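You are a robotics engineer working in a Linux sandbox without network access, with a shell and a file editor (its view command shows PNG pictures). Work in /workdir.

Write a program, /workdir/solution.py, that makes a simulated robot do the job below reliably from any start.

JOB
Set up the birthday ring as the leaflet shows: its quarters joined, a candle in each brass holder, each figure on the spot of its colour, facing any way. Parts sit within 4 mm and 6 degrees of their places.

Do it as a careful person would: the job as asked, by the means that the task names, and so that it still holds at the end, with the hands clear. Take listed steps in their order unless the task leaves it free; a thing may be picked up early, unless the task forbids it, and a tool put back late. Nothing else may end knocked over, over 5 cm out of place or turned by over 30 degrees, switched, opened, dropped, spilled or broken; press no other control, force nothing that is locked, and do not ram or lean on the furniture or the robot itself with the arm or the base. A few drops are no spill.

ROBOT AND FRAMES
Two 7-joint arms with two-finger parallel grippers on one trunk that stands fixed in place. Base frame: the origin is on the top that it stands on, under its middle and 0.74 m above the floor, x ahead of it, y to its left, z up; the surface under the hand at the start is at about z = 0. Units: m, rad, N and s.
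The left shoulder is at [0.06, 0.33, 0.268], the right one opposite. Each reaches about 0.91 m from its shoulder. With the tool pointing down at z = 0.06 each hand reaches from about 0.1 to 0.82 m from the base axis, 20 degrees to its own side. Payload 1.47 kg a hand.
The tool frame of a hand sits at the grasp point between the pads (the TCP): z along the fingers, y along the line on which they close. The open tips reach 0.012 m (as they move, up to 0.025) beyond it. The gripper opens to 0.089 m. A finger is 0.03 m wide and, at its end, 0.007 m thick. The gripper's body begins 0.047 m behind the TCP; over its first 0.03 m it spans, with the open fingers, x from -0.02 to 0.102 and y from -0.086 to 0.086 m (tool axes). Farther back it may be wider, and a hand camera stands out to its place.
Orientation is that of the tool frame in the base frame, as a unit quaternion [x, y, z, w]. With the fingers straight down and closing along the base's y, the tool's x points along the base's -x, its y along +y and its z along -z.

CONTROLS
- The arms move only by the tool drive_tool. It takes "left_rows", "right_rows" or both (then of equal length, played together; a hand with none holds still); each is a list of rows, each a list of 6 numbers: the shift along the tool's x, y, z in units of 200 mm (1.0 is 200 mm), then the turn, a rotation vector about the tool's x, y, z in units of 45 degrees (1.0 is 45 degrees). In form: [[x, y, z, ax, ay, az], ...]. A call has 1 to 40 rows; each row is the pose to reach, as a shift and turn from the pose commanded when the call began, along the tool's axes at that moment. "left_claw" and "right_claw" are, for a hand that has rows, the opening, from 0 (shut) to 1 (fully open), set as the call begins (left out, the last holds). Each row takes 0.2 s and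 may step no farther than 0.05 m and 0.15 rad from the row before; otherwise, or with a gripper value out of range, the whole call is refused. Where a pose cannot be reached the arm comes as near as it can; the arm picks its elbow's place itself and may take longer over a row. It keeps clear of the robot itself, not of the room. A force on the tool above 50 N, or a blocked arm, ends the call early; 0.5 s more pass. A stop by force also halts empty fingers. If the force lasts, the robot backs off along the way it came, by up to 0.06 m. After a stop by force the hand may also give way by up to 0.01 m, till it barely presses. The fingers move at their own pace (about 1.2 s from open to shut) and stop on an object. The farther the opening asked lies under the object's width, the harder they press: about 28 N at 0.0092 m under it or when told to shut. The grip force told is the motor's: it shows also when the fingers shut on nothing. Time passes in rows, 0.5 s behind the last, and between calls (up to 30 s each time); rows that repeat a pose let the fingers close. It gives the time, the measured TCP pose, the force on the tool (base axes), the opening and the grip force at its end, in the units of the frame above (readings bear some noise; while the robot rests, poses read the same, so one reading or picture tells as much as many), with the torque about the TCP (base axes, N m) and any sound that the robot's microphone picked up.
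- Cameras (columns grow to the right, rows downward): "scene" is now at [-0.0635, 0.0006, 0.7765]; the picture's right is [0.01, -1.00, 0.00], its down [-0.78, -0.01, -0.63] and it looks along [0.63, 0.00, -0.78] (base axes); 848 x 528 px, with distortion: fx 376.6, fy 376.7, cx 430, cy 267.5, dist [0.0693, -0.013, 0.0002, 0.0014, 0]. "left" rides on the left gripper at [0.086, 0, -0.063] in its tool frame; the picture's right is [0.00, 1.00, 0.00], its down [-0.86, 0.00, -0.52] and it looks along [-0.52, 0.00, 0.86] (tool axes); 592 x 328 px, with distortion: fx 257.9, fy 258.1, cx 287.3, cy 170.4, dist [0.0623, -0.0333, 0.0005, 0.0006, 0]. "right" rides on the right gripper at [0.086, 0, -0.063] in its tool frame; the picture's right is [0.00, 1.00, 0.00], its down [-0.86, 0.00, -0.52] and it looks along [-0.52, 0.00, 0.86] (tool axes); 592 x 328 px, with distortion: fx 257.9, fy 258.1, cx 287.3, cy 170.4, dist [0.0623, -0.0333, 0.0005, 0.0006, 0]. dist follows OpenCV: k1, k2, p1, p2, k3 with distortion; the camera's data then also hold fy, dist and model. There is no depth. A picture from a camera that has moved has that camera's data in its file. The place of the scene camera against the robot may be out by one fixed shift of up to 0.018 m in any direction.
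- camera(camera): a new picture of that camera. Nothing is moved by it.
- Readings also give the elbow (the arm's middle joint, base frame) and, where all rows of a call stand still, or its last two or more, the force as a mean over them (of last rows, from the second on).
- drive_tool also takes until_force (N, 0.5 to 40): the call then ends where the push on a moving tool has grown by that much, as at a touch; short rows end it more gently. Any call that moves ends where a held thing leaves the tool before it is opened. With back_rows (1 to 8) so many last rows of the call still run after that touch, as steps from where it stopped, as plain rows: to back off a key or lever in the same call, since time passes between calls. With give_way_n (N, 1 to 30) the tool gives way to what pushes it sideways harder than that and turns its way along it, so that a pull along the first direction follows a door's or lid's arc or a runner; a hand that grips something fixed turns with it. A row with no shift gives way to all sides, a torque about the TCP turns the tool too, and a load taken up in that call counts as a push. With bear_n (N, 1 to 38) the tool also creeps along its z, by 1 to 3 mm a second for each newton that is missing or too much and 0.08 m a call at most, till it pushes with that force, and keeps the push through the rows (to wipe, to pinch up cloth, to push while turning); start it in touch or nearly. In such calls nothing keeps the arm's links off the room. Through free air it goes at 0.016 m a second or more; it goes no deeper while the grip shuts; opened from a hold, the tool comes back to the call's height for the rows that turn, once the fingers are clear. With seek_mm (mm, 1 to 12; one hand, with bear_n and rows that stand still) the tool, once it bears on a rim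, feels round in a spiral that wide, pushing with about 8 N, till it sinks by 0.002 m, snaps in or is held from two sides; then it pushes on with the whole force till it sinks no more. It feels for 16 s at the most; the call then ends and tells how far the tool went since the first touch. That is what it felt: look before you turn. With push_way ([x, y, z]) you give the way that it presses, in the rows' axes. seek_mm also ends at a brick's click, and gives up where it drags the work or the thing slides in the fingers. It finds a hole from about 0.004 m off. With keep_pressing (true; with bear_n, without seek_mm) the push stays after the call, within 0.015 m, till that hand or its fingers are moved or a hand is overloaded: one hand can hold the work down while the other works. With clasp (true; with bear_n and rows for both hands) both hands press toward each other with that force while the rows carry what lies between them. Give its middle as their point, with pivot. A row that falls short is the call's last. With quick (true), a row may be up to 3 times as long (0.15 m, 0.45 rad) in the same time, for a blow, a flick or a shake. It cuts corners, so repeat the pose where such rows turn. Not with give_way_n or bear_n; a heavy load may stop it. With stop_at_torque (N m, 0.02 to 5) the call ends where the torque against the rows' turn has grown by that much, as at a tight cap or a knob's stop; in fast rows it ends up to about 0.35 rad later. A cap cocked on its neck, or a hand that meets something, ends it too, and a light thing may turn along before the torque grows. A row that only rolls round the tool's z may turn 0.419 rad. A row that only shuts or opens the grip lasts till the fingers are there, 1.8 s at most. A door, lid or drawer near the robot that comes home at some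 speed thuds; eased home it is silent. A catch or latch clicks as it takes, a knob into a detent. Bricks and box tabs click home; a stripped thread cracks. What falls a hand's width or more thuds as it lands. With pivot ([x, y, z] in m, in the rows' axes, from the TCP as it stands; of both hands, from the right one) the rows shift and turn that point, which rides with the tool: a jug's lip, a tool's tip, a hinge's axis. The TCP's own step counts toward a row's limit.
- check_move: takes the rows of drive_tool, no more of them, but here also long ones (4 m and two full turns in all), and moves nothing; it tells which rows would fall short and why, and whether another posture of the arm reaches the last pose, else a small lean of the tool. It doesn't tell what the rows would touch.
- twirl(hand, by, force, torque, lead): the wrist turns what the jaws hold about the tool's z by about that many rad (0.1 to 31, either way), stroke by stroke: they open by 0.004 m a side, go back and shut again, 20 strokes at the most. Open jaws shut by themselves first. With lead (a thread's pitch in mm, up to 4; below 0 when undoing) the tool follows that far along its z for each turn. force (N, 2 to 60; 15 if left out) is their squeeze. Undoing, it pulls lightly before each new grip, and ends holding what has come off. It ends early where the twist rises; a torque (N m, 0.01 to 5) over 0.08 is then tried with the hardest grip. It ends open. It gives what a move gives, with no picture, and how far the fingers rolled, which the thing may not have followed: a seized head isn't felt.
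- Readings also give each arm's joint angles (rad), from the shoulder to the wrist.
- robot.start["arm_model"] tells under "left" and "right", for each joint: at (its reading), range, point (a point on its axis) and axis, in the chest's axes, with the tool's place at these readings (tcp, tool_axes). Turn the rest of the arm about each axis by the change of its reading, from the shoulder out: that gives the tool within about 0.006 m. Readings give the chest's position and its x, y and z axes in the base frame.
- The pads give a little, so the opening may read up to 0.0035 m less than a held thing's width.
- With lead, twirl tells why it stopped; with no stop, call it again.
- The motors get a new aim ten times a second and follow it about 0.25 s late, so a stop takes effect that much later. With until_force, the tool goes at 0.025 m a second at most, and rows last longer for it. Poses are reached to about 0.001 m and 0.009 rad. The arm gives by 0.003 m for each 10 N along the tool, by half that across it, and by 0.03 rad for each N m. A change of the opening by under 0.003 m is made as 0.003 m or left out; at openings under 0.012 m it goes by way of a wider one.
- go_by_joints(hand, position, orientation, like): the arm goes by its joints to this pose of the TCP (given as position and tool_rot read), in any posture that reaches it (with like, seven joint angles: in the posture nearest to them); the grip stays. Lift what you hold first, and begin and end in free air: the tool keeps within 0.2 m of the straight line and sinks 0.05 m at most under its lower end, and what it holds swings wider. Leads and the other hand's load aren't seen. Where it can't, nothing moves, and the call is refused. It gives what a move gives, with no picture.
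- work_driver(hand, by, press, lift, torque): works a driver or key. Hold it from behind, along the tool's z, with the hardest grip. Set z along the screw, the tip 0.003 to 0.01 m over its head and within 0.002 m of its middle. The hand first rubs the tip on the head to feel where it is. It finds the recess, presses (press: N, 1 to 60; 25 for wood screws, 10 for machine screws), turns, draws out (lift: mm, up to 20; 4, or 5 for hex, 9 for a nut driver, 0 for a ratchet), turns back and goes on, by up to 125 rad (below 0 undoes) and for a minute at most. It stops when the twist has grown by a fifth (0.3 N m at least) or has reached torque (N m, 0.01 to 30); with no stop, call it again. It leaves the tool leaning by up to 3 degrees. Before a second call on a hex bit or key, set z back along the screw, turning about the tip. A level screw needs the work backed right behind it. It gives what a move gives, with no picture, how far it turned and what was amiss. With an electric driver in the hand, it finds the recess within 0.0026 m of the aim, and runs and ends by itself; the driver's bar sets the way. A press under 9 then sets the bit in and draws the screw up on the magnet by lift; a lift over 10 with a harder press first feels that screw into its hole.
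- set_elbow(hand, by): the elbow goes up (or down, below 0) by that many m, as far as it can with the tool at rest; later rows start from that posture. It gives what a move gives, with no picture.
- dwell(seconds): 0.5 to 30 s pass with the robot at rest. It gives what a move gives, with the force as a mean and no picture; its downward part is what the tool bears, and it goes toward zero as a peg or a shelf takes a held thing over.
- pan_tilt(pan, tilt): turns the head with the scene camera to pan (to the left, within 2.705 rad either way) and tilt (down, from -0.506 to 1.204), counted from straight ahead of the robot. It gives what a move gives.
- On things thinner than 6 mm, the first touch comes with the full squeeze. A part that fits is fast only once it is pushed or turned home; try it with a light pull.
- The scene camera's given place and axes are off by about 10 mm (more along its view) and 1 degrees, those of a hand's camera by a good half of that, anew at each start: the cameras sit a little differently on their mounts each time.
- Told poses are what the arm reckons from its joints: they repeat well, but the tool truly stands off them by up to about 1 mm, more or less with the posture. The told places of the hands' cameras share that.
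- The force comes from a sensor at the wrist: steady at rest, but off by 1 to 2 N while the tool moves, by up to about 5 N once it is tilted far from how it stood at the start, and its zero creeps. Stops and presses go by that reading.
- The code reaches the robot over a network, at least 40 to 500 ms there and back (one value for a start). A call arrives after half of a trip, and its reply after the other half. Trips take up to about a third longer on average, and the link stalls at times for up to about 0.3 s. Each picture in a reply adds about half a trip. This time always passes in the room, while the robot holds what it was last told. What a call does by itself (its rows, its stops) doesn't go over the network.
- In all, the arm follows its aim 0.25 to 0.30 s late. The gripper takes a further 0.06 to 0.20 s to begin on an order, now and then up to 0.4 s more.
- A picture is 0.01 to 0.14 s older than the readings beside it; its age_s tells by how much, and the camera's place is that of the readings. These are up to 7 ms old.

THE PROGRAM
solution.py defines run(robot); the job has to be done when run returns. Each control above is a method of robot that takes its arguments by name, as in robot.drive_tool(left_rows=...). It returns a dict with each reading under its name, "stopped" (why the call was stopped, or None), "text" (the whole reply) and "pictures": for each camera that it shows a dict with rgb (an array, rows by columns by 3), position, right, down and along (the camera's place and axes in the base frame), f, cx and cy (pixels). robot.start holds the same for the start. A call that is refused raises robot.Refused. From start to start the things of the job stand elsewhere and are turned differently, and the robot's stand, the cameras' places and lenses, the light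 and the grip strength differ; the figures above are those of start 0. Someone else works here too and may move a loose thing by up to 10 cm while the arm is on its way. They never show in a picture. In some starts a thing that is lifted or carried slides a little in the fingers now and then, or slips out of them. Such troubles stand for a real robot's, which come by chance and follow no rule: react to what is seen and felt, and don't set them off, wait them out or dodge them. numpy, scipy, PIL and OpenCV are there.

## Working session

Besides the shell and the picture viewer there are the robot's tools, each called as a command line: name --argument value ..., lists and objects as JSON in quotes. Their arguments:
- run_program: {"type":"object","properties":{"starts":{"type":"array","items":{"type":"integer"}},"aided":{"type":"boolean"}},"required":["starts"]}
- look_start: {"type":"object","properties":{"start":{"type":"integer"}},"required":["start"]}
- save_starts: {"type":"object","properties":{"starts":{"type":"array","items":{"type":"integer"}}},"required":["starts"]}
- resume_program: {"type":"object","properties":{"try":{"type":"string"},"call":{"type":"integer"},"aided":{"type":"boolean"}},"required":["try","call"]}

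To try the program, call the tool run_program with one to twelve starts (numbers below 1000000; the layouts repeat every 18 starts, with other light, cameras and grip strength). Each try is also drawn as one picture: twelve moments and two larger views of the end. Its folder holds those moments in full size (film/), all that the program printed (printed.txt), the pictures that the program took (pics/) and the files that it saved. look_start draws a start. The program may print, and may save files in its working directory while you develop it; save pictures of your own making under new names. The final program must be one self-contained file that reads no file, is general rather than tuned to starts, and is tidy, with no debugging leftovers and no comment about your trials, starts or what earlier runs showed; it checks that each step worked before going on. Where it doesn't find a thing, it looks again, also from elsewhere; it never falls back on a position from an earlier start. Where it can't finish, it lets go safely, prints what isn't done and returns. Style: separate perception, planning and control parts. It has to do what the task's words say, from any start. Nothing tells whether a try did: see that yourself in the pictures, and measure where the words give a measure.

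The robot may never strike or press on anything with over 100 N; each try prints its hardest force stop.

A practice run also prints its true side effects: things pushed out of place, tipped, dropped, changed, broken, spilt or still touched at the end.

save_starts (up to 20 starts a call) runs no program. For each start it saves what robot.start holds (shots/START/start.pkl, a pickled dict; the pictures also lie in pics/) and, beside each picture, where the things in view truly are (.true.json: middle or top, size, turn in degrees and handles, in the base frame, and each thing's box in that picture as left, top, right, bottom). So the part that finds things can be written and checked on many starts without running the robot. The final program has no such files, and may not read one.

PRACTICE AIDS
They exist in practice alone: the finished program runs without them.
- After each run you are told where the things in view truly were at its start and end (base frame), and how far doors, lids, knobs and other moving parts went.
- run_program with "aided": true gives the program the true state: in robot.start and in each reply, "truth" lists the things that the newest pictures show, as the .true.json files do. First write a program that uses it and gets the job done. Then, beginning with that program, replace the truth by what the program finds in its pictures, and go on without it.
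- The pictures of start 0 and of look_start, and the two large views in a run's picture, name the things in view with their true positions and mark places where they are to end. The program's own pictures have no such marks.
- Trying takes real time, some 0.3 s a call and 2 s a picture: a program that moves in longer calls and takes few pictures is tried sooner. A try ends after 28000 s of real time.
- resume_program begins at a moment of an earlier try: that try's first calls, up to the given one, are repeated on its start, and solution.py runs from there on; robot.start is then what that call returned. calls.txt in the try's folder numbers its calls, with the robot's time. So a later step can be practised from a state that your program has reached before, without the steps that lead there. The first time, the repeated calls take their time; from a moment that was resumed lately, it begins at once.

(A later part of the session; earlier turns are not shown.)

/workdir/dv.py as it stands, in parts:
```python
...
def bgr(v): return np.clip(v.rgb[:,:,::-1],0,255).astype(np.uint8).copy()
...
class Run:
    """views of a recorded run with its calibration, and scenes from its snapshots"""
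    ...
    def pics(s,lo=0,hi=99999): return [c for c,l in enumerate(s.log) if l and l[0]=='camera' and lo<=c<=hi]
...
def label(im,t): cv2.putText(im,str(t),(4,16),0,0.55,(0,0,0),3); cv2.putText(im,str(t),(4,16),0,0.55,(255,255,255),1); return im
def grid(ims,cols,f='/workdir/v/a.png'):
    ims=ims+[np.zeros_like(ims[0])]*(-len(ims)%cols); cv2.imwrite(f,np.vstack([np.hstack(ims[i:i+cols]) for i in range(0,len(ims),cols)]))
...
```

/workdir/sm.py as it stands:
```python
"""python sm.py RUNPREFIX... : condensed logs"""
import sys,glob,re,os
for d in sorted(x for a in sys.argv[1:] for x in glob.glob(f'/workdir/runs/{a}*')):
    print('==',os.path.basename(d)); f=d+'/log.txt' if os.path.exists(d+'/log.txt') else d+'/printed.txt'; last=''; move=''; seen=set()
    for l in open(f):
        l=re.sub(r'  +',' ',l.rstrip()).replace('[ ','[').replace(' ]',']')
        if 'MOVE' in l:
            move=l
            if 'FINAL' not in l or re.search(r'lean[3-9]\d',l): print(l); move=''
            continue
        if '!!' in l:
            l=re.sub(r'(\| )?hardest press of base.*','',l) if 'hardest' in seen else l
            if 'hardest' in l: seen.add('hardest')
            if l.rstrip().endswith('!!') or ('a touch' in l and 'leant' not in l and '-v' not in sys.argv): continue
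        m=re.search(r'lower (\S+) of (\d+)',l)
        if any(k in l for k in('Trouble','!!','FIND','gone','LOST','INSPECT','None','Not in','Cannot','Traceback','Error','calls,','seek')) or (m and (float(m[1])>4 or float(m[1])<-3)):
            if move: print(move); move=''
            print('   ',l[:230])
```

run_program --starts '[88,100,103,94,98,97]'

```text
start 88: the program ran to its end; ended at 974 s after 526 calls; force stops 0; side effects: none; picture: runs/025_start88/film.png
truly, at the start (base frame, m): blue ring quarter middle [0.469, 0.016, 0.01], turned 178.0 degrees; green ring quarter middle [0.686, -0.279, 0.019], turned -105.0 degrees; yellow ring quarter middle [0.433, -0.257, 0.019], turned 73.0 degrees; red ring quarter middle [0.56, -0.283, 0.019], turned 90.0 degrees; brass candle holder middle [0.711, 0.284, 0.015], turned 44.0 degrees; beeswax candle middle [0.449, 0.192, 0.05], turned 90.0 degrees; brass candle holder middle [0.715, 0.221, 0.015], turned -49.0 degrees; beeswax candle middle [0.449, 0.254, 0.05], turned 90.0 degrees; brass candle holder middle [0.714, 0.36, 0.015], turned -14.0 degrees; beeswax candle middle [0.449, 0.316, 0.05], turned 90.0 degrees; brass candle holder middle [0.631, 0.432, 0.01], turned 41.0 degrees; beeswax candle middle [0.449, 0.378, 0.05], turned 90.0 degrees; wooden number four middle [0.523, 0.254, 0.042], turned 90.0 degrees; wooden sailing boat middle [0.597, 0.192, 0.042], turned 90.0 degrees; wooden fish middle [0.523, 0.378, 0.032], turned 90.0 degrees; wooden lighthouse middle [0.566, 0.414, 0.038], turned 156.0 degrees
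truly, at the end (base frame, m): blue ring quarter middle [0.58, 0.001, 0.01], turned -91.0 degrees; green ring quarter middle [0.482, -0.096, 0.01], turned 180.0 degrees; yellow ring quarter middle [0.384, 0.002, 0.01], turned 90.0 degrees; red ring quarter middle [0.483, 0.099, 0.01], turned -1.0 degrees; brass candle holder middle [0.482, -0.109, 0.022], turned -4.0 degrees; beeswax candle middle [0.483, -0.109, 0.067], turned 64.0 degrees; brass candle holder middle [0.372, 0.002, 0.022], turned -87.0 degrees; beeswax candle middle [0.372, 0.001, 0.067], turned 62.0 degrees; brass candle holder middle [0.593, 0.001, 0.022], turned -33.0 degrees; beeswax candle middle [0.483, 0.111, 0.067], turned 56.0 degrees; brass candle holder middle [0.484, 0.112, 0.022], turned -158.0 degrees; beeswax candle middle [0.593, 0.0, 0.067], turned 94.0 degrees; wooden number four middle [0.386, -0.054, 0.043], turned 135.0 degrees; wooden sailing boat middle [0.537, -0.094, 0.043], turned 135.0 degrees; wooden fish middle [0.427, -0.093, 0.033], turned 135.0 degrees; wooden lighthouse middle [0.578, 0.057, 0.045], turned -136.0 degrees
The birthday ring is set up.
527 calls, 157 pictures, 1988s real, cpu 88s

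start 100: the program ran to its end; ended at 1212 s after 600 calls; force stops 0; side effects: none; picture: runs/025_start100/film.png
truly, at the start (base frame, m): blue ring quarter middle [0.446, -0.057, 0.01], turned 177.0 degrees; green ring quarter middle [0.695, -0.249, 0.019], turned -54.0 degrees; yellow ring quarter middle [0.442, -0.243, 0.019], turned -79.0 degrees; red ring quarter middle [0.554, -0.289, 0.019], turned 90.0 degrees; brass candle holder middle [0.679, 0.134, 0.01], turned -3.0 degrees; beeswax candle middle [0.449, 0.192, 0.05], turned 90.0 degrees; brass candle holder middle [0.671, 0.254, 0.021], turned 90.0 degrees; beeswax candle middle [0.449, 0.254, 0.05], turned 90.0 degrees; brass candle holder middle [0.638, 0.415, 0.015], turned 102.0 degrees; beeswax candle middle [0.449, 0.316, 0.05], turned 90.0 degrees; brass candle holder middle [0.57, 0.433, 0.01], turned -137.0 degrees; beeswax candle middle [0.449, 0.378, 0.05], turned 90.0 degrees; wooden number four middle [0.523, 0.254, 0.042], turned 90.0 degrees; wooden sailing boat middle [0.597, 0.192, 0.042], turned 90.0 degrees; wooden fish middle [0.523, 0.378, 0.032], turned 90.0 degrees; wooden lighthouse middle [0.597, 0.316, 0.044], turned 90.0 degrees
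truly, at the end (base frame, m): blue ring quarter middle [0.566, 0.023, 0.01], turned -75.0 degrees; green ring quarter middle [0.497, -0.097, 0.01], turned -165.0 degrees; yellow ring quarter middle [0.377, -0.027, 0.01], turned 105.0 degrees; red ring quarter middle [0.447, 0.092, 0.01], turned 15.0 degrees; brass candle holder middle [0.579, 0.026, 0.022], turned 82.0 degrees; beeswax candle middle [0.5, -0.11, 0.067], turned 59.0 degrees; brass candle holder middle [0.365, -0.03, 0.022], turned 101.0 degrees; beeswax candle middle [0.444, 0.104, 0.067], turned 73.0 degrees; brass candle holder middle [0.5, -0.109, 0.022], turned 135.0 degrees; beeswax candle middle [0.579, 0.026, 0.067], turned 68.0 degrees; brass candle holder middle [0.444, 0.104, 0.022], turned 97.0 degrees; beeswax candle middle [0.365, -0.03, 0.067], turned 73.0 degrees; wooden number four middle [0.394, -0.08, 0.043], turned 135.0 degrees; wooden sailing boat middle [0.549, -0.081, 0.043], turned 135.0 degrees; wooden fish middle [0.443, -0.108, 0.033], turned 135.0 degrees; wooden lighthouse middle [0.55, 0.076, 0.045], turned 150.0 degrees
The birthday ring is set up.
601 calls, 172 pictures, 2357s real, cpu 110s

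start 103: the program ran to its end; ended at 1254 s after 571 calls; force stops 0; side effects: none; picture: runs/025_start103/film.png
truly, at the start (base frame, m): blue ring quarter middle [0.481, 0.034, 0.01], turned -178.0 degrees; green ring quarter middle [0.663, -0.248, 0.019], turned 80.0 degrees; yellow ring quarter middle [0.471, -0.216, 0.019], turned 80.0 degrees; red ring quarter middle [0.567, -0.232, 0.019], turned 80.0 degrees; brass candle holder middle [0.663, 0.073, 0.015], turned -126.0 degrees; beeswax candle middle [0.449, 0.192, 0.05], turned 90.0 degrees; brass candle holder middle [0.671, 0.254, 0.021], turned 90.0 degrees; beeswax candle middle [0.449, 0.254, 0.05], turned 90.0 degrees; brass candle holder middle [0.671, 0.316, 0.021], turned 90.0 degrees; beeswax candle middle [0.449, 0.316, 0.05], turned 90.0 degrees; brass candle holder middle [0.711, 0.27, 0.015], turned 171.0 degrees; beeswax candle middle [0.449, 0.378, 0.05], turned 90.0 degrees; wooden number four middle [0.523, 0.254, 0.042], turned 90.0 degrees; wooden sailing boat middle [0.405, 0.418, 0.036], turned 179.0 degrees; wooden fish middle [0.523, 0.378, 0.032], turned 90.0 degrees; wooden lighthouse middle [0.716, 0.39, 0.038], turned 26.0 degrees
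truly, at the end (base frame, m): blue ring quarter middle [0.505, 0.111, 0.01], turned 30.0 degrees; green ring quarter middle [0.639, 0.077, 0.01], turned -60.0 degrees; yellow ring quarter middle [0.603, -0.058, 0.01], turned -150.0 degrees; red ring quarter middle [0.47, -0.022, 0.01], turned 120.0 degrees; brass candle holder middle [0.459, -0.029, 0.022], turned -173.0 degrees; beeswax candle middle [0.46, -0.029, 0.067], turned 66.0 degrees; brass candle holder middle [0.609, -0.068, 0.022], turned 83.0 degrees; beeswax candle middle [0.5, 0.123, 0.067], turned 77.0 degrees; brass candle holder middle [0.65, 0.083, 0.022], turned 114.0 degrees; beeswax candle middle [0.61, -0.069, 0.067], turned 61.0 degrees; brass candle holder middle [0.5, 0.123, 0.022], turned 149.0 degrees; beeswax candle middle [0.65, 0.083, 0.067], turned 87.0 degrees; wooden number four middle [0.649, -0.028, 0.043], turned 15.0 degrees; wooden sailing boat middle [0.609, 0.123, 0.043], turned -46.0 degrees; wooden fish middle [0.664, 0.028, 0.033], turned -90.0 degrees; wooden lighthouse middle [0.459, 0.082, 0.045], turned -30.0 degrees
Trouble: the holder is not where it was.
The birthday ring is set up.
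572 calls, 172 pictures, 2359s real, cpu 138s

start 94: the program ran to its end; ended at 1050 s after 501 calls; force stops 0; side effects: none; picture: runs/025_start94/film.png
truly, at the start (base frame, m): blue ring quarter middle [0.479, -0.006, 0.01], turned -156.0 degrees; green ring quarter middle [0.678, -0.167, 0.019], turned 104.0 degrees; yellow ring quarter middle [0.457, -0.281, 0.019], turned 92.0 degrees; red ring quarter middle [0.554, -0.279, 0.019], turned 92.0 degrees; brass candle holder middle [0.671, 0.192, 0.021], turned 90.0 degrees; beeswax candle middle [0.449, 0.192, 0.05], turned 90.0 degrees; brass candle holder middle [0.671, 0.254, 0.021], turned 90.0 degrees; beeswax candle middle [0.449, 0.254, 0.05], turned 90.0 degrees; brass candle holder middle [0.671, 0.316, 0.021], turned 90.0 degrees; beeswax candle middle [0.449, 0.316, 0.05], turned 90.0 degrees; brass candle holder middle [0.665, 0.432, 0.01], turned -177.0 degrees; beeswax candle middle [0.449, 0.378, 0.05], turned 90.0 degrees; wooden number four middle [0.523, 0.254, 0.042], turned 90.0 degrees; wooden sailing boat middle [0.597, 0.192, 0.042], turned 90.0 degrees; wooden fish middle [0.523, 0.378, 0.032], turned 90.0 degrees; wooden lighthouse middle [0.597, 0.316, 0.044], turned 90.0 degrees
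truly, at the end (base frame, m): blue ring quarter middle [0.577, -0.001, 0.01], turned -90.0 degrees; green ring quarter middle [0.48, -0.099, 0.01], turned -180.0 degrees; yellow ring quarter middle [0.382, -0.002, 0.01], turned 91.0 degrees; red ring quarter middle [0.478, 0.096, 0.01], turned 0.0 degrees; brass candle holder middle [0.59, -0.001, 0.022], turned 98.0 degrees; beeswax candle middle [0.48, -0.112, 0.067], turned 67.0 degrees; brass candle holder middle [0.48, -0.112, 0.022], turned 22.0 degrees; beeswax candle middle [0.478, 0.108, 0.067], turned 74.0 degrees; brass candle holder middle [0.37, -0.003, 0.022], turned 69.0 degrees; beeswax candle middle [0.59, -0.001, 0.067], turned 65.0 degrees; brass candle holder middle [0.478, 0.108, 0.022], turned 38.0 degrees; beeswax candle middle [0.37, -0.003, 0.067], turned 80.0 degrees; wooden number four middle [0.385, -0.057, 0.043], turned 135.0 degrees; wooden sailing boat middle [0.535, -0.097, 0.043], turned 135.0 degrees; wooden fish middle [0.425, -0.097, 0.033], turned 135.0 degrees; wooden lighthouse middle [0.575, 0.053, 0.045], turned 150.0 degrees
Trouble: the red is not where it was.
The birthday ring is set up.
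502 calls, 153 pictures, 2059s real, cpu 78s

start 98: the program ran to its end; ended at 1170 s after 593 calls; force stops 0; side effects: none; picture: runs/025_start98/film.png
truly, at the start (base frame, m): blue ring quarter middle [0.463, 0.03, 0.01], turned -142.0 degrees; green ring quarter middle [0.633, -0.219, 0.019], turned 92.0 degrees; yellow ring quarter middle [0.438, -0.226, 0.019], turned 92.0 degrees; red ring quarter middle [0.536, -0.222, 0.019], turned 92.0 degrees; brass candle holder middle [0.712, 0.199, 0.015], turned -92.0 degrees; beeswax candle middle [0.449, 0.192, 0.05], turned 90.0 degrees; brass candle holder middle [0.67, 0.192, 0.02], turned -101.0 degrees; beeswax candle middle [0.449, 0.254, 0.05], turned 90.0 degrees; brass candle holder middle [0.714, 0.35, 0.015], turned 164.0 degrees; beeswax candle middle [0.449, 0.316, 0.05], turned 90.0 degrees; brass candle holder middle [0.671, 0.378, 0.021], turned 90.0 degrees; beeswax candle middle [0.449, 0.378, 0.05], turned 90.0 degrees; wooden number four middle [0.523, 0.254, 0.042], turned 90.0 degrees; wooden sailing boat middle [0.597, 0.192, 0.042], turned 90.0 degrees; wooden fish middle [0.523, 0.378, 0.032], turned 90.0 degrees; wooden lighthouse middle [0.597, 0.316, 0.044], turned 90.0 degrees
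truly, at the end (base frame, m): blue ring quarter middle [0.52, 0.097, 0.01], turned -45.0 degrees; green ring quarter middle [0.519, -0.041, 0.01], turned -135.0 degrees; yellow ring quarter middle [0.381, -0.04, 0.01], turned 135.0 degrees; red ring quarter middle [0.381, 0.097, 0.01], turned 45.0 degrees; brass candle holder middle [0.373, 0.106, 0.022], turned -121.0 degrees; beeswax candle middle [0.529, 0.105, 0.067], turned 77.0 degrees; brass candle holder middle [0.529, 0.105, 0.022], turned -84.0 degrees; beeswax candle middle [0.372, -0.05, 0.067], turned 54.0 degrees; brass candle holder middle [0.528, -0.05, 0.022], turned 112.0 degrees; beeswax candle middle [0.529, -0.051, 0.067], turned 50.0 degrees; brass candle holder middle [0.372, -0.049, 0.022], turned -53.0 degrees; beeswax candle middle [0.373, 0.106, 0.067], turned 92.0 degrees; wooden number four middle [0.422, -0.078, 0.043], turned 134.0 degrees; wooden sailing boat middle [0.556, 0.0, 0.043], turned 149.0 degrees; wooden fish middle [0.479, -0.079, 0.033], turned -46.0 degrees; wooden lighthouse middle [0.48, 0.134, 0.045], turned 149.0 degrees
Trouble: the heart slipped out of the fingers.
Trouble: the red slipped out of the fingers.
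Trouble: the holder slipped out of the fingers.
Trouble: the fish slipped out of the fingers.
The birthday ring is set up.
594 calls, 180 pictures, 2234s real, cpu 91s

start 97: the program ran to its end; ended at 886 s after 493 calls; force stops 0; side effects: none; picture: runs/025_start97/film.png
truly, at the start (base frame, m): blue ring quarter middle [0.464, 0.072, 0.01], turned 20.0 degrees; green ring quarter middle [0.643, -0.205, 0.019], turned -84.0 degrees; yellow ring quarter middle [0.439, -0.284, 0.019], turned 94.0 degrees; red ring quarter middle [0.536, -0.277, 0.019], turned 94.0 degrees; brass candle holder middle [0.71, 0.163, 0.015], turned -154.0 degrees; beeswax candle middle [0.443, 0.189, 0.05], turned 90.0 degrees; brass candle holder middle [0.665, 0.252, 0.021], turned 90.0 degrees; beeswax candle middle [0.443, 0.251, 0.05], turned 90.0 degrees; brass candle holder middle [0.713, 0.33, 0.015], turned -62.0 degrees; beeswax candle middle [0.443, 0.313, 0.05], turned 90.0 degrees; brass candle holder middle [0.721, 0.387, 0.01], turned 130.0 degrees; beeswax candle middle [0.443, 0.375, 0.05], turned 90.0 degrees; wooden number four middle [0.517, 0.251, 0.042], turned 90.0 degrees; wooden sailing boat middle [0.591, 0.189, 0.042], turned 90.0 degrees; wooden fish middle [0.517, 0.375, 0.032], turned 90.0 degrees; wooden lighthouse middle [0.591, 0.313, 0.044], turned 90.0 degrees
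truly, at the end (base frame, m): blue ring quarter middle [0.574, 0.001, 0.01], turned -90.0 degrees; green ring quarter middle [0.477, -0.097, 0.01], turned -180.0 degrees; yellow ring quarter middle [0.378, 0.001, 0.01], turned 90.0 degrees; red ring quarter middle [0.476, 0.098, 0.01], turned 0.0 degrees; brass candle holder middle [0.586, 0.0, 0.022], turned -153.0 degrees; beeswax candle middle [0.366, 0.001, 0.067], turned 73.0 degrees; brass candle holder middle [0.476, 0.11, 0.022], turned 16.0 degrees; beeswax candle middle [0.477, -0.11, 0.067], turned 61.0 degrees; brass candle holder middle [0.477, -0.11, 0.022], turned -143.0 degrees; beeswax candle middle [0.476, 0.111, 0.067], turned 57.0 degrees; brass candle holder middle [0.367, 0.002, 0.022], turned 160.0 degrees; beeswax candle middle [0.586, 0.001, 0.067], turned 57.0 degrees; wooden number four middle [0.38, -0.053, 0.043], turned 135.0 degrees; wooden sailing boat middle [0.532, -0.095, 0.043], turned 135.0 degrees; wooden fish middle [0.422, -0.094, 0.033], turned 135.0 degrees; wooden lighthouse middle [0.571, 0.056, 0.045], turned 150.0 degrees
The birthday ring is set up.
494 calls, 147 pictures, 1772s real, cpu 72s
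```

```bash
cd /workdir; python sm.py 025 | cut -c1-210
```

```text
== 025_start100
    [62] FIND 17 views 88s lighthouse:0.70
[62] MOVE holder l c3.9 (g0.0 p0.1 r0.0) w21 [0.679 0.124 0.029] az-92 lean8 -> [0.465 0.075 0.031] az-45 lean3 tilt77 t=90
[83] MOVE holder l c2.8 (g0.0 p0.2 r0.0) w21 [0.471 0.07 0.03] az-46 lean25 -> [0.607 -0.073 0.035] az-30 lean50 tilt0 t=159
[101] MOVE house l c6.8 (g2.9 p0.1 r0.0) w37 [0.559 0.073 0.03] az55 lean46 -> [0.609 0.081 0.049] az-120 lean50 tilt0 t=192
[121] MOVE lighthouse l c0.6 (g0.0 p0.0 r0.0) w12 [0.597 0.316 0.062] az-89 lean0 -> [0.38 0.14 0.056] az-30 lean0 tilt0 t=237
[142] MOVE fish l c1.4 (g0.0 p0.5 r0.0) w12 [0.523 0.378 0.062] az-90 lean0 -> [0.36 0.32 0.056] az0 lean0 tilt0 t=279
[162] MOVE holder l c7.8 (g0.6 p0.9 r0.2) w21 [0.571 0.429 0.03] az-87 lean35 -> [0.583 0.023 0.03] az45 lean33 tilt77 t=323
[184] MOVE holder l c3.7 (g0.0 p0.2 r0.0) w21 [0.569 0.01 0.03] az-135 lean19 -> [0.626 -0.012 0.032] az-30 lean60 tilt0 t=371
[264] MOVE yellow r c0.8 (g0.0 p0.2 r0.1) w50 [0.454 -0.242 0.035] az100 lean1 -> [0.366 -0.031 0.026] az-75 lean0 FINAL t=527
    [275] sweep r 1/2 6.0s [0.44 0.02 0.33 2.35 -0.01 0.78 2.08] (0.1 0.5 -0.2)(-0.3 0.0 0.1) !! joints off 0.33
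    [280] !! draw off at 17.8 False (0.0 0.0 0.0) (0.0 0.5 -1.0)
    [280] lower 17.8 of 20 gap 0.0511 off (1.4 0.1)
[508] MOVE candle l c0.0 (g0.0 p0.0 r0.0) w12 [0.45 0.254 0.072] az-13 lean0 -> [0.444 0.106 0.088] az-30 lean0 FINAL t=1025
    [519] sweep l 1/1 2.2s [0.35 -0.03 0.17 2.22 0.01 0.96 -0.] (0.0 1.2 0.1)(-0.0 -0.1 0.2) !! joints off 0.17
[563] MOVE candle l c0.5 (g0.0 p0.4 r0.0) w12 [0.45 0.378 0.072] az-27 lean0 -> [0.366 -0.03 0.088] az-45 lean0 FINAL t=1138
    [584] INSPECT
    601 calls, 172 pictures, 2357s real, cpu 110s
== 025_start103
    [62] FIND 17 views 77s
[103] MOVE holder l c1.4 (g0.0 p0.3 r0.0) w21 [0.662 0.073 0.042] az-22 lean1 -> [0.38 0.12 0.041] az-30 lean0 tilt0 t=206
[296] MOVE candle l c1.1 (g0.0 p0.4 r0.0) w12 [0.447 0.378 0.072] az-26 lean0 -> [0.669 0.316 0.073] az-0 lean0 tilt0 t=662
[314] MOVE boat l c4.9 (g2.4 p0.1 r0.5) w40 [0.403 0.418 0.049] az-92 lean30 -> [0.609 0.122 0.056] az45 lean30 FINAL t=703
[337] MOVE four l c1.1 (g0.0 p0.0 r0.3) w12 [0.521 0.253 0.062] az-90 lean9 -> [0.647 -0.029 0.061] az-165 lean10 FINAL t=750
    [354] lower 18.7 of 14 gap 0.0117 off (-3.0 -0.9)
    [359] lower 4.7 of 14 gap 0.0117 off (0.6 -0.4)
    [363] lower 17.7 of 14 gap 0.0117 off (-3.3 -1.5)
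    [370] INSPECT
[423] MOVE house l c3.7 (g1.5 p0.1 r0.0) w37 [0.573 0.412 0.053] az-68 lean30 -> [0.547 -0.085 0.058] az-165 lean30 FINAL t=938
[497] MOVE candle l c0.4 (g0.0 p0.0 r0.0) w12 [0.445 0.316 0.072] az-1 lean10 -> [0.606 -0.067 0.088] az-30 lean10 FINAL t=1103
    [516] refit holder LOST
    [516] gone [('holder', array([0.607, -0.068, 0.02]))]
    Trouble: the holder is not where it was.
    [525] FIND 4 views 2s holder:0.34
    [558] FIND 14 views 3s holder:0.63@[0.608 -0.068 0.02]/1
    [558] INSPECT
    572 calls, 172 pictures, 2359s real, cpu 138s
== 025_start88
    [61] FIND 17 views 93s lighthouse:0.69
[61] MOVE holder l c6.8 (g1.2 p0.7 r0.1) w21 [0.635 0.444 0.036] az-86 lean22 -> [0.547 -0.085 0.035] az47 lean20 tilt77 t=75
[81] MOVE holder l c3.3 (g0.0 p0.2 r0.0) w21 [0.553 -0.089 0.03] az-133 lean19 -> [0.616 -0.084 0.032] az-75 lean60 tilt0 t=144
[100] MOVE house l c8.9 (g1.8 p0.2 r0.2) w37 [0.686 0.095 0.026] az-70 lean5 -> [0.629 0.08 0.026] az180 lean5 tilt95 t=180
[119] MOVE house r c7.2 (g2.4 p0.2 r0.0) w37 [0.623 0.081 0.027] az-1 lean47 -> [0.64 0.08 0.046] az-90 lean50 tilt0 t=215
[200] MOVE yellow r c0.5 (g0.0 p0.1 r0.1) w50 [0.421 -0.255 0.036] az73 lean0 -> [0.372 0.002 0.026] az90 lean0 FINAL t=356
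    [215] !! draw off at 17.7 False (0.0 0.0 0.0) (0.1 -0.3 -0.9)
    [215] lower 17.7 of 20 gap 0.0512 off (-0.6 0.8)
[222] MOVE holder l c2.1 (g0.6 p0.0 r0.4) w21 [0.72 0.219 0.043] az-6 lean9 -> [0.377 -0.004 0.049] az-45 lean10 FINAL t=391
    [237] sweep l 1/2 3.2s [0.65 -0.02 0.16 2.38 0. 0.61 0.01] (-0.1 0.7 0.0)(-0.0 0.0 -0.2) !! joints off 0.16
[351] MOVE lighthouse l c4.0 (g0.9 p1.3 r0.0) w12 [0.582 0.406 0.054] az-22 lean30 -> [0.59 0.068 0.06] az44 lean30 FINAL t=638
[457] MOVE candle l c0.0 (g0.0 p0.0 r0.0) w12 [0.448 0.253 0.071] az-19 lean1 -> [0.373 0.001 0.09] az-46 lean0 FINAL t=844
    [468] sweep l 1/1 2.3s [0.48 -0. 0.32 2.18 0. 0.96 0.] (0.8 0.9 -0.7)(-0.1 0.0 -0.1) !! joints off 0.33
[493] MOVE candle l c0.0 (g0.0 p0.0 r0.0) w12 [0.448 0.314 0.071] az3 lean1 -> [0.481 0.111 0.087] az-30 lean0 FINAL t=914
    [504] sweep l 1/1 2.0s [0.27 0.07 0.21 2.1 -0.02 0.97 -0.04] (0.1 1.4 0.0)(0.0 0.0 0.0) !! joints off 0.21
    [511] INSPECT
    527 calls, 157 pictures, 1988s real, cpu 88s
== 025_start94
    [61] FIND 17 views 92s lighthouse:0.72
[61] MOVE holder l c4.3 (g0.0 p0.5 r0.0) w21 [0.665 0.44 0.032] az89 lean5 -> [0.587 0.1 0.031] az-0 lean3 tilt77 t=92
[80] MOVE holder l c3.1 (g0.0 p0.2 r0.1) w21 [0.595 0.101 0.03] az0 lean25 -> [0.606 0.104 0.035] az-15 lean50 tilt0 t=159
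[118] MOVE red r c1.3 (g0.0 p0.2 r0.1) w50 [0.543 -0.278 0.035] az92 lean0 -> [0.479 0.107 0.027] az0 lean0 FINAL t=234
    [125] refit red LOST
    [125] gone [('red', array([0.554, -0.278, 0.019]))]
    Trouble: the red is not where it was.
    [135] FIND 4 views 1s red:0.95@[0.617 -0.304 0.019]/1
[174] MOVE yellow r c0.5 (g0.0 p0.2 r0.1) w50 [0.445 -0.281 0.036] az92 lean0 -> [0.37 -0.001 0.027] az90 lean0 FINAL t=347
    [189] !! draw off at 19.1 False (0.0 0.0 0.0) (0.0 -0.2 -0.4)
    [189] lower 19.1 of 20 gap 0.0513 off (-0.4 0.1)
[341] MOVE house l c0.2 (g0.0 p0.0 r0.0) w12 [0.597 0.255 0.062] az-89 lean0 -> [0.383 0.053 0.062] az-45 lean0 FINAL t=704
    [352] sweep l 1/2 3.7s [0.5 -0.05 0.22 2.32 0.02 0.88 -0.08] (-0.8 -0.2 0.3)(-0.0 0.3 -0.0) !! joints off 0.22
[430] MOVE candle l c0.0 (g0.0 p0.0 r0.0) w12 [0.449 0.254 0.072] az-14 lean0 -> [0.478 0.109 0.089] az-30 lean0 FINAL t=902
    [441] sweep l 1/1 1.4s [0.33 0.06 0.17 2.1 -0.01 0.98 -0.02] (-0.0 -1.9 0.2)(-0.1 0.3 -0.2) !! joints off 0.17
[466] MOVE candle l c0.2 (g0.0 p0.1 r0.0) w12 [0.449 0.379 0.071] az-34 lean0 -> [0.37 -0.002 0.088] az-44 lean0 FINAL t=976
    [478] sweep l 1/2 4.0s [0.56 -0. 0.26 2.18 -0. 0.96 0.05] (-0.9 1.0 -0.3)(0.1 -0.1 -0.1) !! joints off 0.26
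    [485] INSPECT
    502 calls, 153 pictures, 2059s real, cpu 78s
== 025_start97
    [62] FIND 17 views 47s lighthouse:0.70
[62] MOVE holder l c6.2 (g0.0 p1.2 r0.2) w21 [0.723 0.385 0.03] az1 lean22 -> [0.48 -0.04 0.03] az-90 lean23 tilt77 t=73
[81] MOVE holder l c3.8 (g0.0 p1.1 r0.0) w21 [0.481 -0.055 0.03] az-90 lean25 -> [0.605 0.1 0.035] az-0 lean50 tilt0 t=138
[162] MOVE yellow r c0.6 (g0.0 p0.2 r0.1) w50 [0.427 -0.286 0.036] az94 lean1 -> [0.366 -0. 0.027] az90 lean0 FINAL t=277
    [178] !! draw off at 18.3 False (0.0 0.0 0.0) (0.0 0.6 -0.7)
    [178] lower 18.3 of 20 gap 0.0512 off (1.2 0.1)
[259] MOVE star l c0.2 (g0.0 p0.0 r0.0) w12 [0.518 0.311 0.062] az-90 lean0 -> [0.532 0.094 0.062] az-30 lean0 FINAL t=446
    [260] sweep l 1/1 2.3s [0.21 0.04 -0.18 2.21 0.01 0.89 -1.54] (0.3 0.3 -0.1)(0.0 -0.0 -0.1) !! joints off 0.17
[312] MOVE tree l c5.1 (g2.4 p0.0 r0.6) w37 [0.59 0.415 0.047] az-89 lean30 -> [0.573 -0.056 0.052] az75 lean30 FINAL t=547
[353] MOVE four l c0.2 (g0.0 p0.0 r0.0) w12 [0.518 0.25 0.062] az-89 lean1 -> [0.383 -0.056 0.062] az-45 lean0 FINAL t=622
    [354] sweep l 1/1 2.9s [0.37 0.06 -0.21 2.18 0.03 0.9 -1.42] (0.3 0.5 0.1)(0.0 0.0 -0.0) !! joints off 0.21
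[424] MOVE candle l c0.0 (g0.0 p0.0 r0.0) w12 [0.444 0.187 0.072] az-27 lean0 -> [0.368 -0. 0.088] az-45 lean0 FINAL t=758
    [435] sweep l 1/1 2.1s [0.56 -0.02 0.26 2.2 0. 0.96 0.03] (0.2 -0.1 0.3)(0.1 -0.1 0.2) !! joints off 0.26
[442] MOVE candle l c0.0 (g0.0 p0.0 r0.0) w12 [0.444 0.311 0.072] az3 lean0 -> [0.477 0.11 0.087] az-30 lean0 FINAL t=793
    [452] sweep l 1/1 2.0s [0.28 0.05 0.21 2.13 -0.01 0.97 -0.03] (-0.3 1.5 -0.4)(0.1 -0.1 0.1) !! joints off 0.21
[459] MOVE candle l c0.4 (g0.0 p0.4 r0.0) w12 [0.444 0.373 0.073] az4 lean0 -> [0.587 -0.001 0.087] az-30 lean0 FINAL t=825
    [477] INSPECT
    494 calls, 147 pictures, 1772s real, cpu 72s
== 025_start98
    [31] sweep r 1/1 3.3s [-0.05 -0.1 -0.15 1.95 -0.01 1.29 -0.2] (-0.1 -0.3 0.1)(0.1 0.0 0.2) !! joints off 0.15
    [62] FIND 17 views 82s lighthouse:0.67
[62] MOVE heart l c9.9 (g2.9 p0.1 r0.1) w38 [0.524 0.128 0.027] az-79 lean4 -> [0.632 0.08 0.028] az180 lean5 tilt95 t=83
[82] MOVE heart r c7.7 (g2.9 p0.1 r0.0) w38 [0.613 0.08 0.029] az0 lean49 -> [0.62 0.058 0.056] az-90 lean50 tilt0 t=154
    [95] !! stopped in row 3 (right hand): the held thing left the tool; the commanded pose is now the measured one
    Trouble: the heart slipped out of the fingers.
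    [105] FIND 4 views 1s heart:0.81@[0.645 0.09 0.01]/96
[105] MOVE heart r c7.7 (g2.9 p0.9 r0.0) w38 [0.622 0.083 0.03] az-165 lean36 -> [0.62 0.089 0.052] az30 lean60 tilt0 t=195
[142] MOVE red r c0.5 (g0.0 p0.3 r0.1) w50 [0.526 -0.222 0.035] az92 lean0 -> [0.374 0.105 0.027] az45 lean0 FINAL t=269
    [152] !! stopped in row 2 (right hand): the held thing left the tool; the commanded pose is now the measured one
    Trouble: the red slipped out of the fingers.
    [161] FIND 4 views 1s red:0.96@[0.539 -0.221 0.019]/0
[201] MOVE yellow r c0.7 (g0.0 p0.3 r0.1) w50 [0.428 -0.226 0.035] az92 lean0 -> [0.374 -0.049 0.027] az135 lean0 FINAL t=377
    [212] sweep r 1/1 2.3s [0.52 -0. 0.21 2.38 0. 0.76 -1.62] (0.0 -1.0 -0.3)(0.1 -0.0 -0.2) !! joints off 0.21
    [217] !! draw off at 18.2 False (0.0 0.0 0.0) (-0.1 0.0 -0.8)
    [217] lower 18.2 of 20 gap 0.0511 off (1.7 0.1)
[264] MOVE holder l c1.4 (g0.0 p0.9 r0.3) w21 [0.672 0.192 0.048] az-14 lean2 -> [0.529 0.104 0.049] az30 lean0 FINAL t=498
    [273] !! stopped in row 2 (left hand): the held thing left the tool; the commanded pose is now the measured one
    Trouble: the holder slipped out of the fingers.
    [282] FIND 4 views 1s holder:0.83@[0.673 0.192 0.02]/2
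[426] MOVE fish l c0.9 (g0.0 p0.7 r0.0) w12 [0.525 0.378 0.062] az-90 lean1 -> [0.48 -0.078 0.062] az-45 lean0 FINAL t=831
    [437] !! stopped (left hand): the held thing left the tool; the commanded pose is now the measured one
    Trouble: the fish slipped out of the fingers.
    [446] FIND 4 views 3s fish:0.77@[0.542 0.22 0.034]/72
[446] MOVE fish l c2.9 (g0.3 p0.0 r0.0) w12 [0.534 0.245 0.056] az-71 lean32 -> [0.643 0.111 0.058] az75 lean40 tilt0 t=865
[484] MOVE house l c5.5 (g0.9 p2.0 r0.0) w12 [0.474 0.407 0.051] az-36 lean40 -> [0.355 -0.017 0.059] az-60 lean40 FINAL t=950
[559] MOVE candle l c0.0 (g0.0 p0.0 r0.0) w12 [0.45 0.316 0.071] az-4 lean0 -> [0.528 -0.05 0.087] az-45 lean0 FINAL t=1103
    [577] INSPECT
    594 calls, 180 pictures, 2234s real, cpu 91s
```

View /workdir/runs/025_start98/film.png

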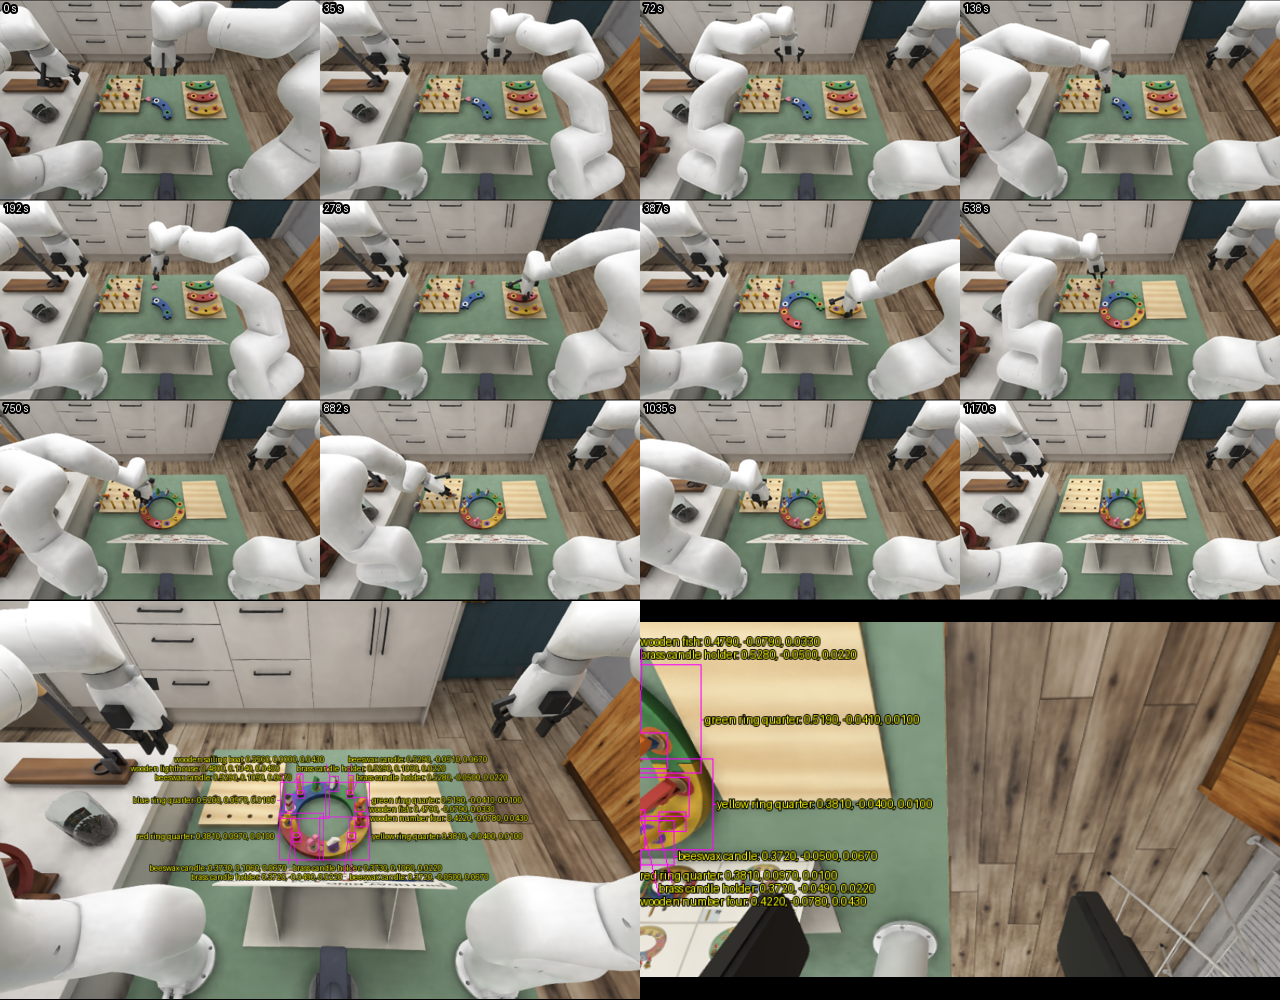

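```bash
cd /workdir; grep -h "  ring " runs/025_*/log.txt | cut -c1-620; echo; sed -n '/^\[337\] MOVE/,/^\[405\]/p' runs/025_start103/log.txt | grep -v sweep | cut -c1-170; echo; sed -n '/^\[497\] MOVE/,/^\[558\] INSP/p' runs/025_start103/log.txt | grep -v sweep | cut -c1-170
python - <<'E'
from dv import *
ims=[]
for s in (88,100,103,94,98,97):
    R=Run(f'025_start{s}'); c=R.pics()[-3]; ims.append(label(bgr(R[c]),f'{s}:{c}'))
grid(ims,2)
E
```

```text
[598]     ring blue(1.0 0.2 0.7) red(0.4 0.3 0.0) gree(1.0 0.5 0.4) yell(0.3 0.3 0.2) star(0.5 1.8 0.2) boat(0.0 1.9 0.4) tree(0.5 1.9 0.0) ligh(0.7 1.7 0.4) hous(0.8 1.4 0.6) four(1.0 0.8 1.5) hear(1.0 1.5 0.6) fish(0.7 0.8 0.3) hold(0.0 0.0 0.0) hold(0.0 0.0 0.0) hold(0.0 0.0 0.0) hold(0.0 0.0 0.0) cand(1.4 0.9 0.6) cand(0.7 0.9 0.0) cand(1.5 0.5 0.7) cand(0.2 0.8 0.2)
[384]     ring blue(0.4 -0.3 0.4) red(0.4 0.0 0.1) gree(0.6 -0.6 0.1) yell(0.6 -0.5 0.9) star(0.2 1.6 0.1) boat(0.4 1.4 0.3) tree(0.3 1.5 0.3) ligh(0.6 1.6 0.7) four(0.6 1.2 1.2) hold(0.0 0.0 0.0) hold(0.0 0.0 0.0) hold(0.0 0.0 0.0) hold(0.0 0.0 0.0)
[569]     ring blue(0.4 -0.3 0.5) red(0.3 0.2 0.2) gree(0.8 -0.7 0.1) yell(0.8 -0.3 0.7) star(0.4 1.7 0.2) boat(0.4 1.5 0.3) tree(0.4 1.5 0.3) ligh(0.5 1.8 0.7) hous(0.4 1.5 0.6) four(0.8 1.2 1.4) hear(0.3 1.2 0.1) fish(0.2 1.2 0.3) hold(0.0 0.0 0.0) hold(0.0 0.0 0.0) hold(0.0 0.0 0.0) hold(0.0 0.0 0.0) cand(1.1 0.6 0.3) cand(1.1 0.7 0.1) cand(0.5 1.6 0.1) cand(0.7 0.5 0.2)
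[524]     ring blue(0.5 0.0 0.5) red(0.9 -0.0 0.4) gree(0.7 0.7 0.4) yell(0.9 0.3 0.3) star(0.2 1.5 0.3) boat(0.3 1.3 0.5) tree(0.3 1.4 0.2) ligh(0.7 1.4 0.3) hous(0.9 1.3 0.9) four(0.7 0.9 1.3) hear(1.0 1.6 0.7) fish(0.7 0.7 0.2) hold(0.0 0.0 0.0) hold(0.0 0.0 0.0) hold(0.0 0.0 0.0) hold(0.0 0.0 0.0) cand(1.2 0.7 0.1) cand(0.6 0.0 0.4) cand(0.9 0.4 0.1) cand(0.9 0.7 0.4)
[499]     ring blue(1.4 -0.8 0.6) red(1.4 -0.0 0.2) gree(0.6 -0.3 0.3) yell(0.8 0.1 0.3) star(0.4 1.8 0.1) boat(0.4 1.8 0.3) tree(0.2 1.9 0.3) ligh(0.1 2.0 0.2) hous(1.1 1.1 0.7) four(0.9 1.3 1.4) hear(0.5 1.4 0.3) fish(0.3 1.1 0.2) hold(0.0 0.0 0.0) hold(0.0 0.0 0.0) hold(0.0 0.0 0.0) hold(0.0 0.0 0.0) cand(0.9 1.2 0.2) cand(0.4 1.1 0.2) cand(0.7 1.4 0.0) cand(1.0 1.0 0.2)
[491]     ring blue(0.7 -0.0 0.6) red(0.7 0.3 0.4) gree(1.1 0.3 0.3) yell(1.1 0.2 0.4) star(0.7 1.6 0.2) boat(0.5 1.4 0.4) tree(1.0 1.6 0.2) ligh(0.8 1.8 0.2) hous(0.4 1.2 0.3) four(0.2 1.1 1.2) hear(0.9 1.1 0.7) fish(0.3 1.0 0.2) hold(0.0 0.0 0.0) hold(0.0 0.0 0.0) hold(0.0 0.0 0.0) hold(0.0 0.0 0.0) cand(0.7 1.0 0.3) cand(0.3 0.8 0.4) cand(0.2 0.6 0.7) cand(0.2 0.7 0.5)
[591]     ring blue(0.6 0.3 0.7) red(0.6 0.6 0.3) gree(0.5 0.5 0.1) yell(0.5 0.4 0.2) star(0.8 1.6 0.3) boat(0.3 1.4 0.4) tree(0.7 1.5 0.1) ligh(0.5 1.5 0.3) hous(0.7 1.2 0.2) four(0.9 0.7 1.3) hear(0.5 1.2 0.4) fish(0.8 0.8 0.4) hold(0.0 0.0 0.0) hold(0.0 0.0 0.0) hold(0.0 0.0 0.0) hold(0.0 0.0 0.0) cand(1.0 0.5 0.2) cand(1.6 0.6 0.0) cand(1.3 0.5 0.4) cand(0.8 0.6 0.7)

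[337] MOVE four l c1.1 (g0.0 p0.0 r0.3) w12 [0.521 0.253 0.062] az-90 lean9 -> [ 0.647 -0.029  0.061] az-165 lean10 FINAL t=750
[341]     refit four (-0.5 -0.5 0.2)(0.3 0.0 0.1) 0.86
[343]     refit four (0.0 -0.5 0.4)(0.0 0.0 0.2) 0.82
[347]     held (-0.2 -0.2 0.0)(-0.0 -0.0 -0.3) 0.61
[352]     held (0.2 -0.0 0.1)(0.3 -0.2 0.3) 0.70
[352]     refit yellow (4.2 0.3 -4.0)(0.0 -0.2 1.5) 0.53
[354]     press give_way_n (0.1 -0.1 -0.1) 0.3deg F(-1.2 0.4 4.9)
[354]     lower 18.7 of 14 gap 0.0117 off (-3.0 -0.9)
[356]     held (-4.5 0.0 -0.4)(0.1 0.5 -0.1) 0.66
[356]     refit yellow (2.3 -0.3 -2.4)(-0.0 0.1 0.5) 0.48
[358]     press give_way_n (3.1 2.1 -7.9) 0.1deg F(-0.7 0.0 0.2)
[359]     press give_way_n (-0.1 -1.0 -4.1) 0.0deg F(-0.6 -0.5 4.6)
[359]     lower 4.7 of 14 gap 0.0117 off (0.6 -0.4)
[361]     held (-0.0 -0.0 -0.1)(0.1 0.8 0.1) 0.61
[361]     refit yellow unseen
[363]     press give_way_n (-0.3 0.1 -0.1) 0.4deg F(-1.2 -0.3 4.7)
[363]     lower 17.7 of 14 gap 0.0117 off (-3.3 -1.5)
[365]     held (-3.6 -0.1 -0.3)(-0.0 0.2 0.1) 0.60
[365]     refit yellow unseen
[367]     press give_way_n (2.3 0.9 -14.2) 0.1deg F(-0.8 -0.3 5.1)
[367]     lower 2.4 of 14 gap 0.0117 off (0.0 -0.3)
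[370]     refit yellow (-2.6 0.7 -1.1)(-0.0 0.0 -0.6) 0.54
[370]     refit four (3.5 1.4 0.1)(-0.0 -0.1 1.0) 0.78
[370]     misfit (3.1 0.1 0.1)
[370] INSPECT
[384]     refit blue (-0.7 0.2 -1.0)(0.1 0.4 0.4) 0.93
[384]     refit red (0.7 0.9 0.5)(-0.0 -0.1 -0.5) 0.90
[384]     refit green (-0.1 0.0 -0.1)(-0.0 0.0 0.0) 0.90
[384]     refit yellow (-4.9 0.1 7.5)(-0.8 -0.3 -1.0) 0.76
[384]     refit star (0.6 -0.5 1.6)(-0.0 0.3 0.4) 0.83
[384]     refit boat (0.7 0.7 1.1)(0.1 0.1 -0.0) 0.79
[384]     refit tree (0.8 -0.1 1.4)(-0.4 -0.5 -0.2) 0.79
[384]     refit lighthouse (0.6 -0.2 1.6)(0.0 0.3 0.1) 0.76
[384]     refit four (-2.7 -1.5 1.1)(0.6 1.4 1.0) 0.80
[384]     refit holder (-0.1 -0.5 0.9)(-0.4 0.6 -0.0) 0.83
[384]     refit holder (0.1 0.3 1.2)(0.4 0.5 -0.0) 0.77
[384]     refit holder (-0.0 0.3 1.3)(0.8 0.2 -0.0) 0.84
[384]     refit holder (0.4 -0.1 0.7)(-0.5 0.6 -0.0) 0.62
[384]     ring blue(0.4 -0.3 0.4) red(0.4 0.0 0.1) gree(0.6 -0.6 0.1) yell(0.6 -0.5 0.9) star(0.2 1.6 0.1) boat(0.4 1.4 0.3) tree(0.3 1.5 0.3) ligh(0.6 1.6 0.7) four(0.6 
[384] MOVE heart r c0.5 (g0.0 p0.0 r0.0) w12 [0.521 0.19  0.062] az91 lean10 -> [ 0.496 -0.07   0.062] az30 lean10 FINAL t=847
[387]     refit heart (0.2 0.0 0.1)(0.5 0.0 -0.4) 0.86
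[389]     refit heart (-0.2 0.1 0.2)(-0.0 -0.1 -0.3) 0.81
[393]     held (-0.4 -0.3 -0.2)(0.6 0.3 0.6) 0.80
[398]     held (0.2 0.2 -0.2)(-0.4 0.2 -0.6) 0.85
[398]     refit red (-0.1 0.2 0.2)(-0.1 -0.0 0.1) 0.93
[400]     press give_way_n (-1.6 -0.4 -14.6) 0.5deg F(-0.7 0.5 5.2)
[400]     lower 1.9 of 14 gap 0.0117 off (1.7 0.3)
[403]     refit red (-0.2 -0.4 -0.0)(0.1 0.0 -0.1) 0.92
[403]     refit heart (-2.3 -1.0 0.0)(-0.1 0.6 0.1) 0.68
[403]     misfit (0.9 0.1 0.1)
[403] MOVE fish l c1.6 (g0.0 p0.0 r0.0) w12 [0.521 0.376 0.062] az-90 lean10 -> [0.662 0.03  0.061] az90 lean10 FINAL t=892

[497] MOVE candle l c0.4 (g0.0 p0.0 r0.0) w12 [0.445 0.316 0.072] az-1 lean10 -> [ 0.606 -0.067  0.088] az-30 lean10 FINAL t=1103
[500]     refit candle (-0.2 0.1 -0.0)(0.1 -0.5 -0.0) 0.84
[502]     refit candle (-0.2 -0.2 0.0)(0.1 0.8 0.0) 0.88
[506]     held (0.1 -0.1 0.0)(0.1 -0.1 0.0) 0.85
[511]     held (0.1 0.0 -0.0)(0.2 -0.1 0.0) 0.59
[511]     refit holder (-0.1 0.3 -0.0)(0.1 -0.1 -0.0) 0.57
[513]     press give_way_n (-2.1 -0.8 -15.9) 0.3deg F(-1.8 0.9 5.8)
[513]     lower 1.5 of 14 gap 0.0121 off (1.2 0.6)
[516]     refit holder LOST
[516]     refit candle (0.3 0.1 -0.0)(-0.5 -0.2 0.0) 0.54
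[516]     gone [('holder', array([ 0.607, -0.068,  0.02 ]))]
Trouble: the holder is not where it was.
[525]     refit yellow (0.5 -0.2 0.7)(0.2 0.0 -0.1) 0.68
[525]     refit house (-1.9 -0.6 0.9)(-0.2 0.4 0.1) 0.84
[525]     refit four (-0.4 0.5 -0.7)(-1.1 -0.0 -0.3) 0.82
[525]     refit heart (1.3 0.5 1.8)(-0.2 0.1 0.0) 0.84
[525]     refit fish (-0.1 0.5 1.1)(-0.0 -0.3 -0.5) 0.81
[525]     refit candle (0.4 0.1 1.1)(0.1 -0.0 0.0) 0.71
[525] FIND 4 views 2s holder:0.34
[558] FIND 14 views 3s holder:0.63@[ 0.608 -0.068  0.02 ]/1
[558] INSPECT
```

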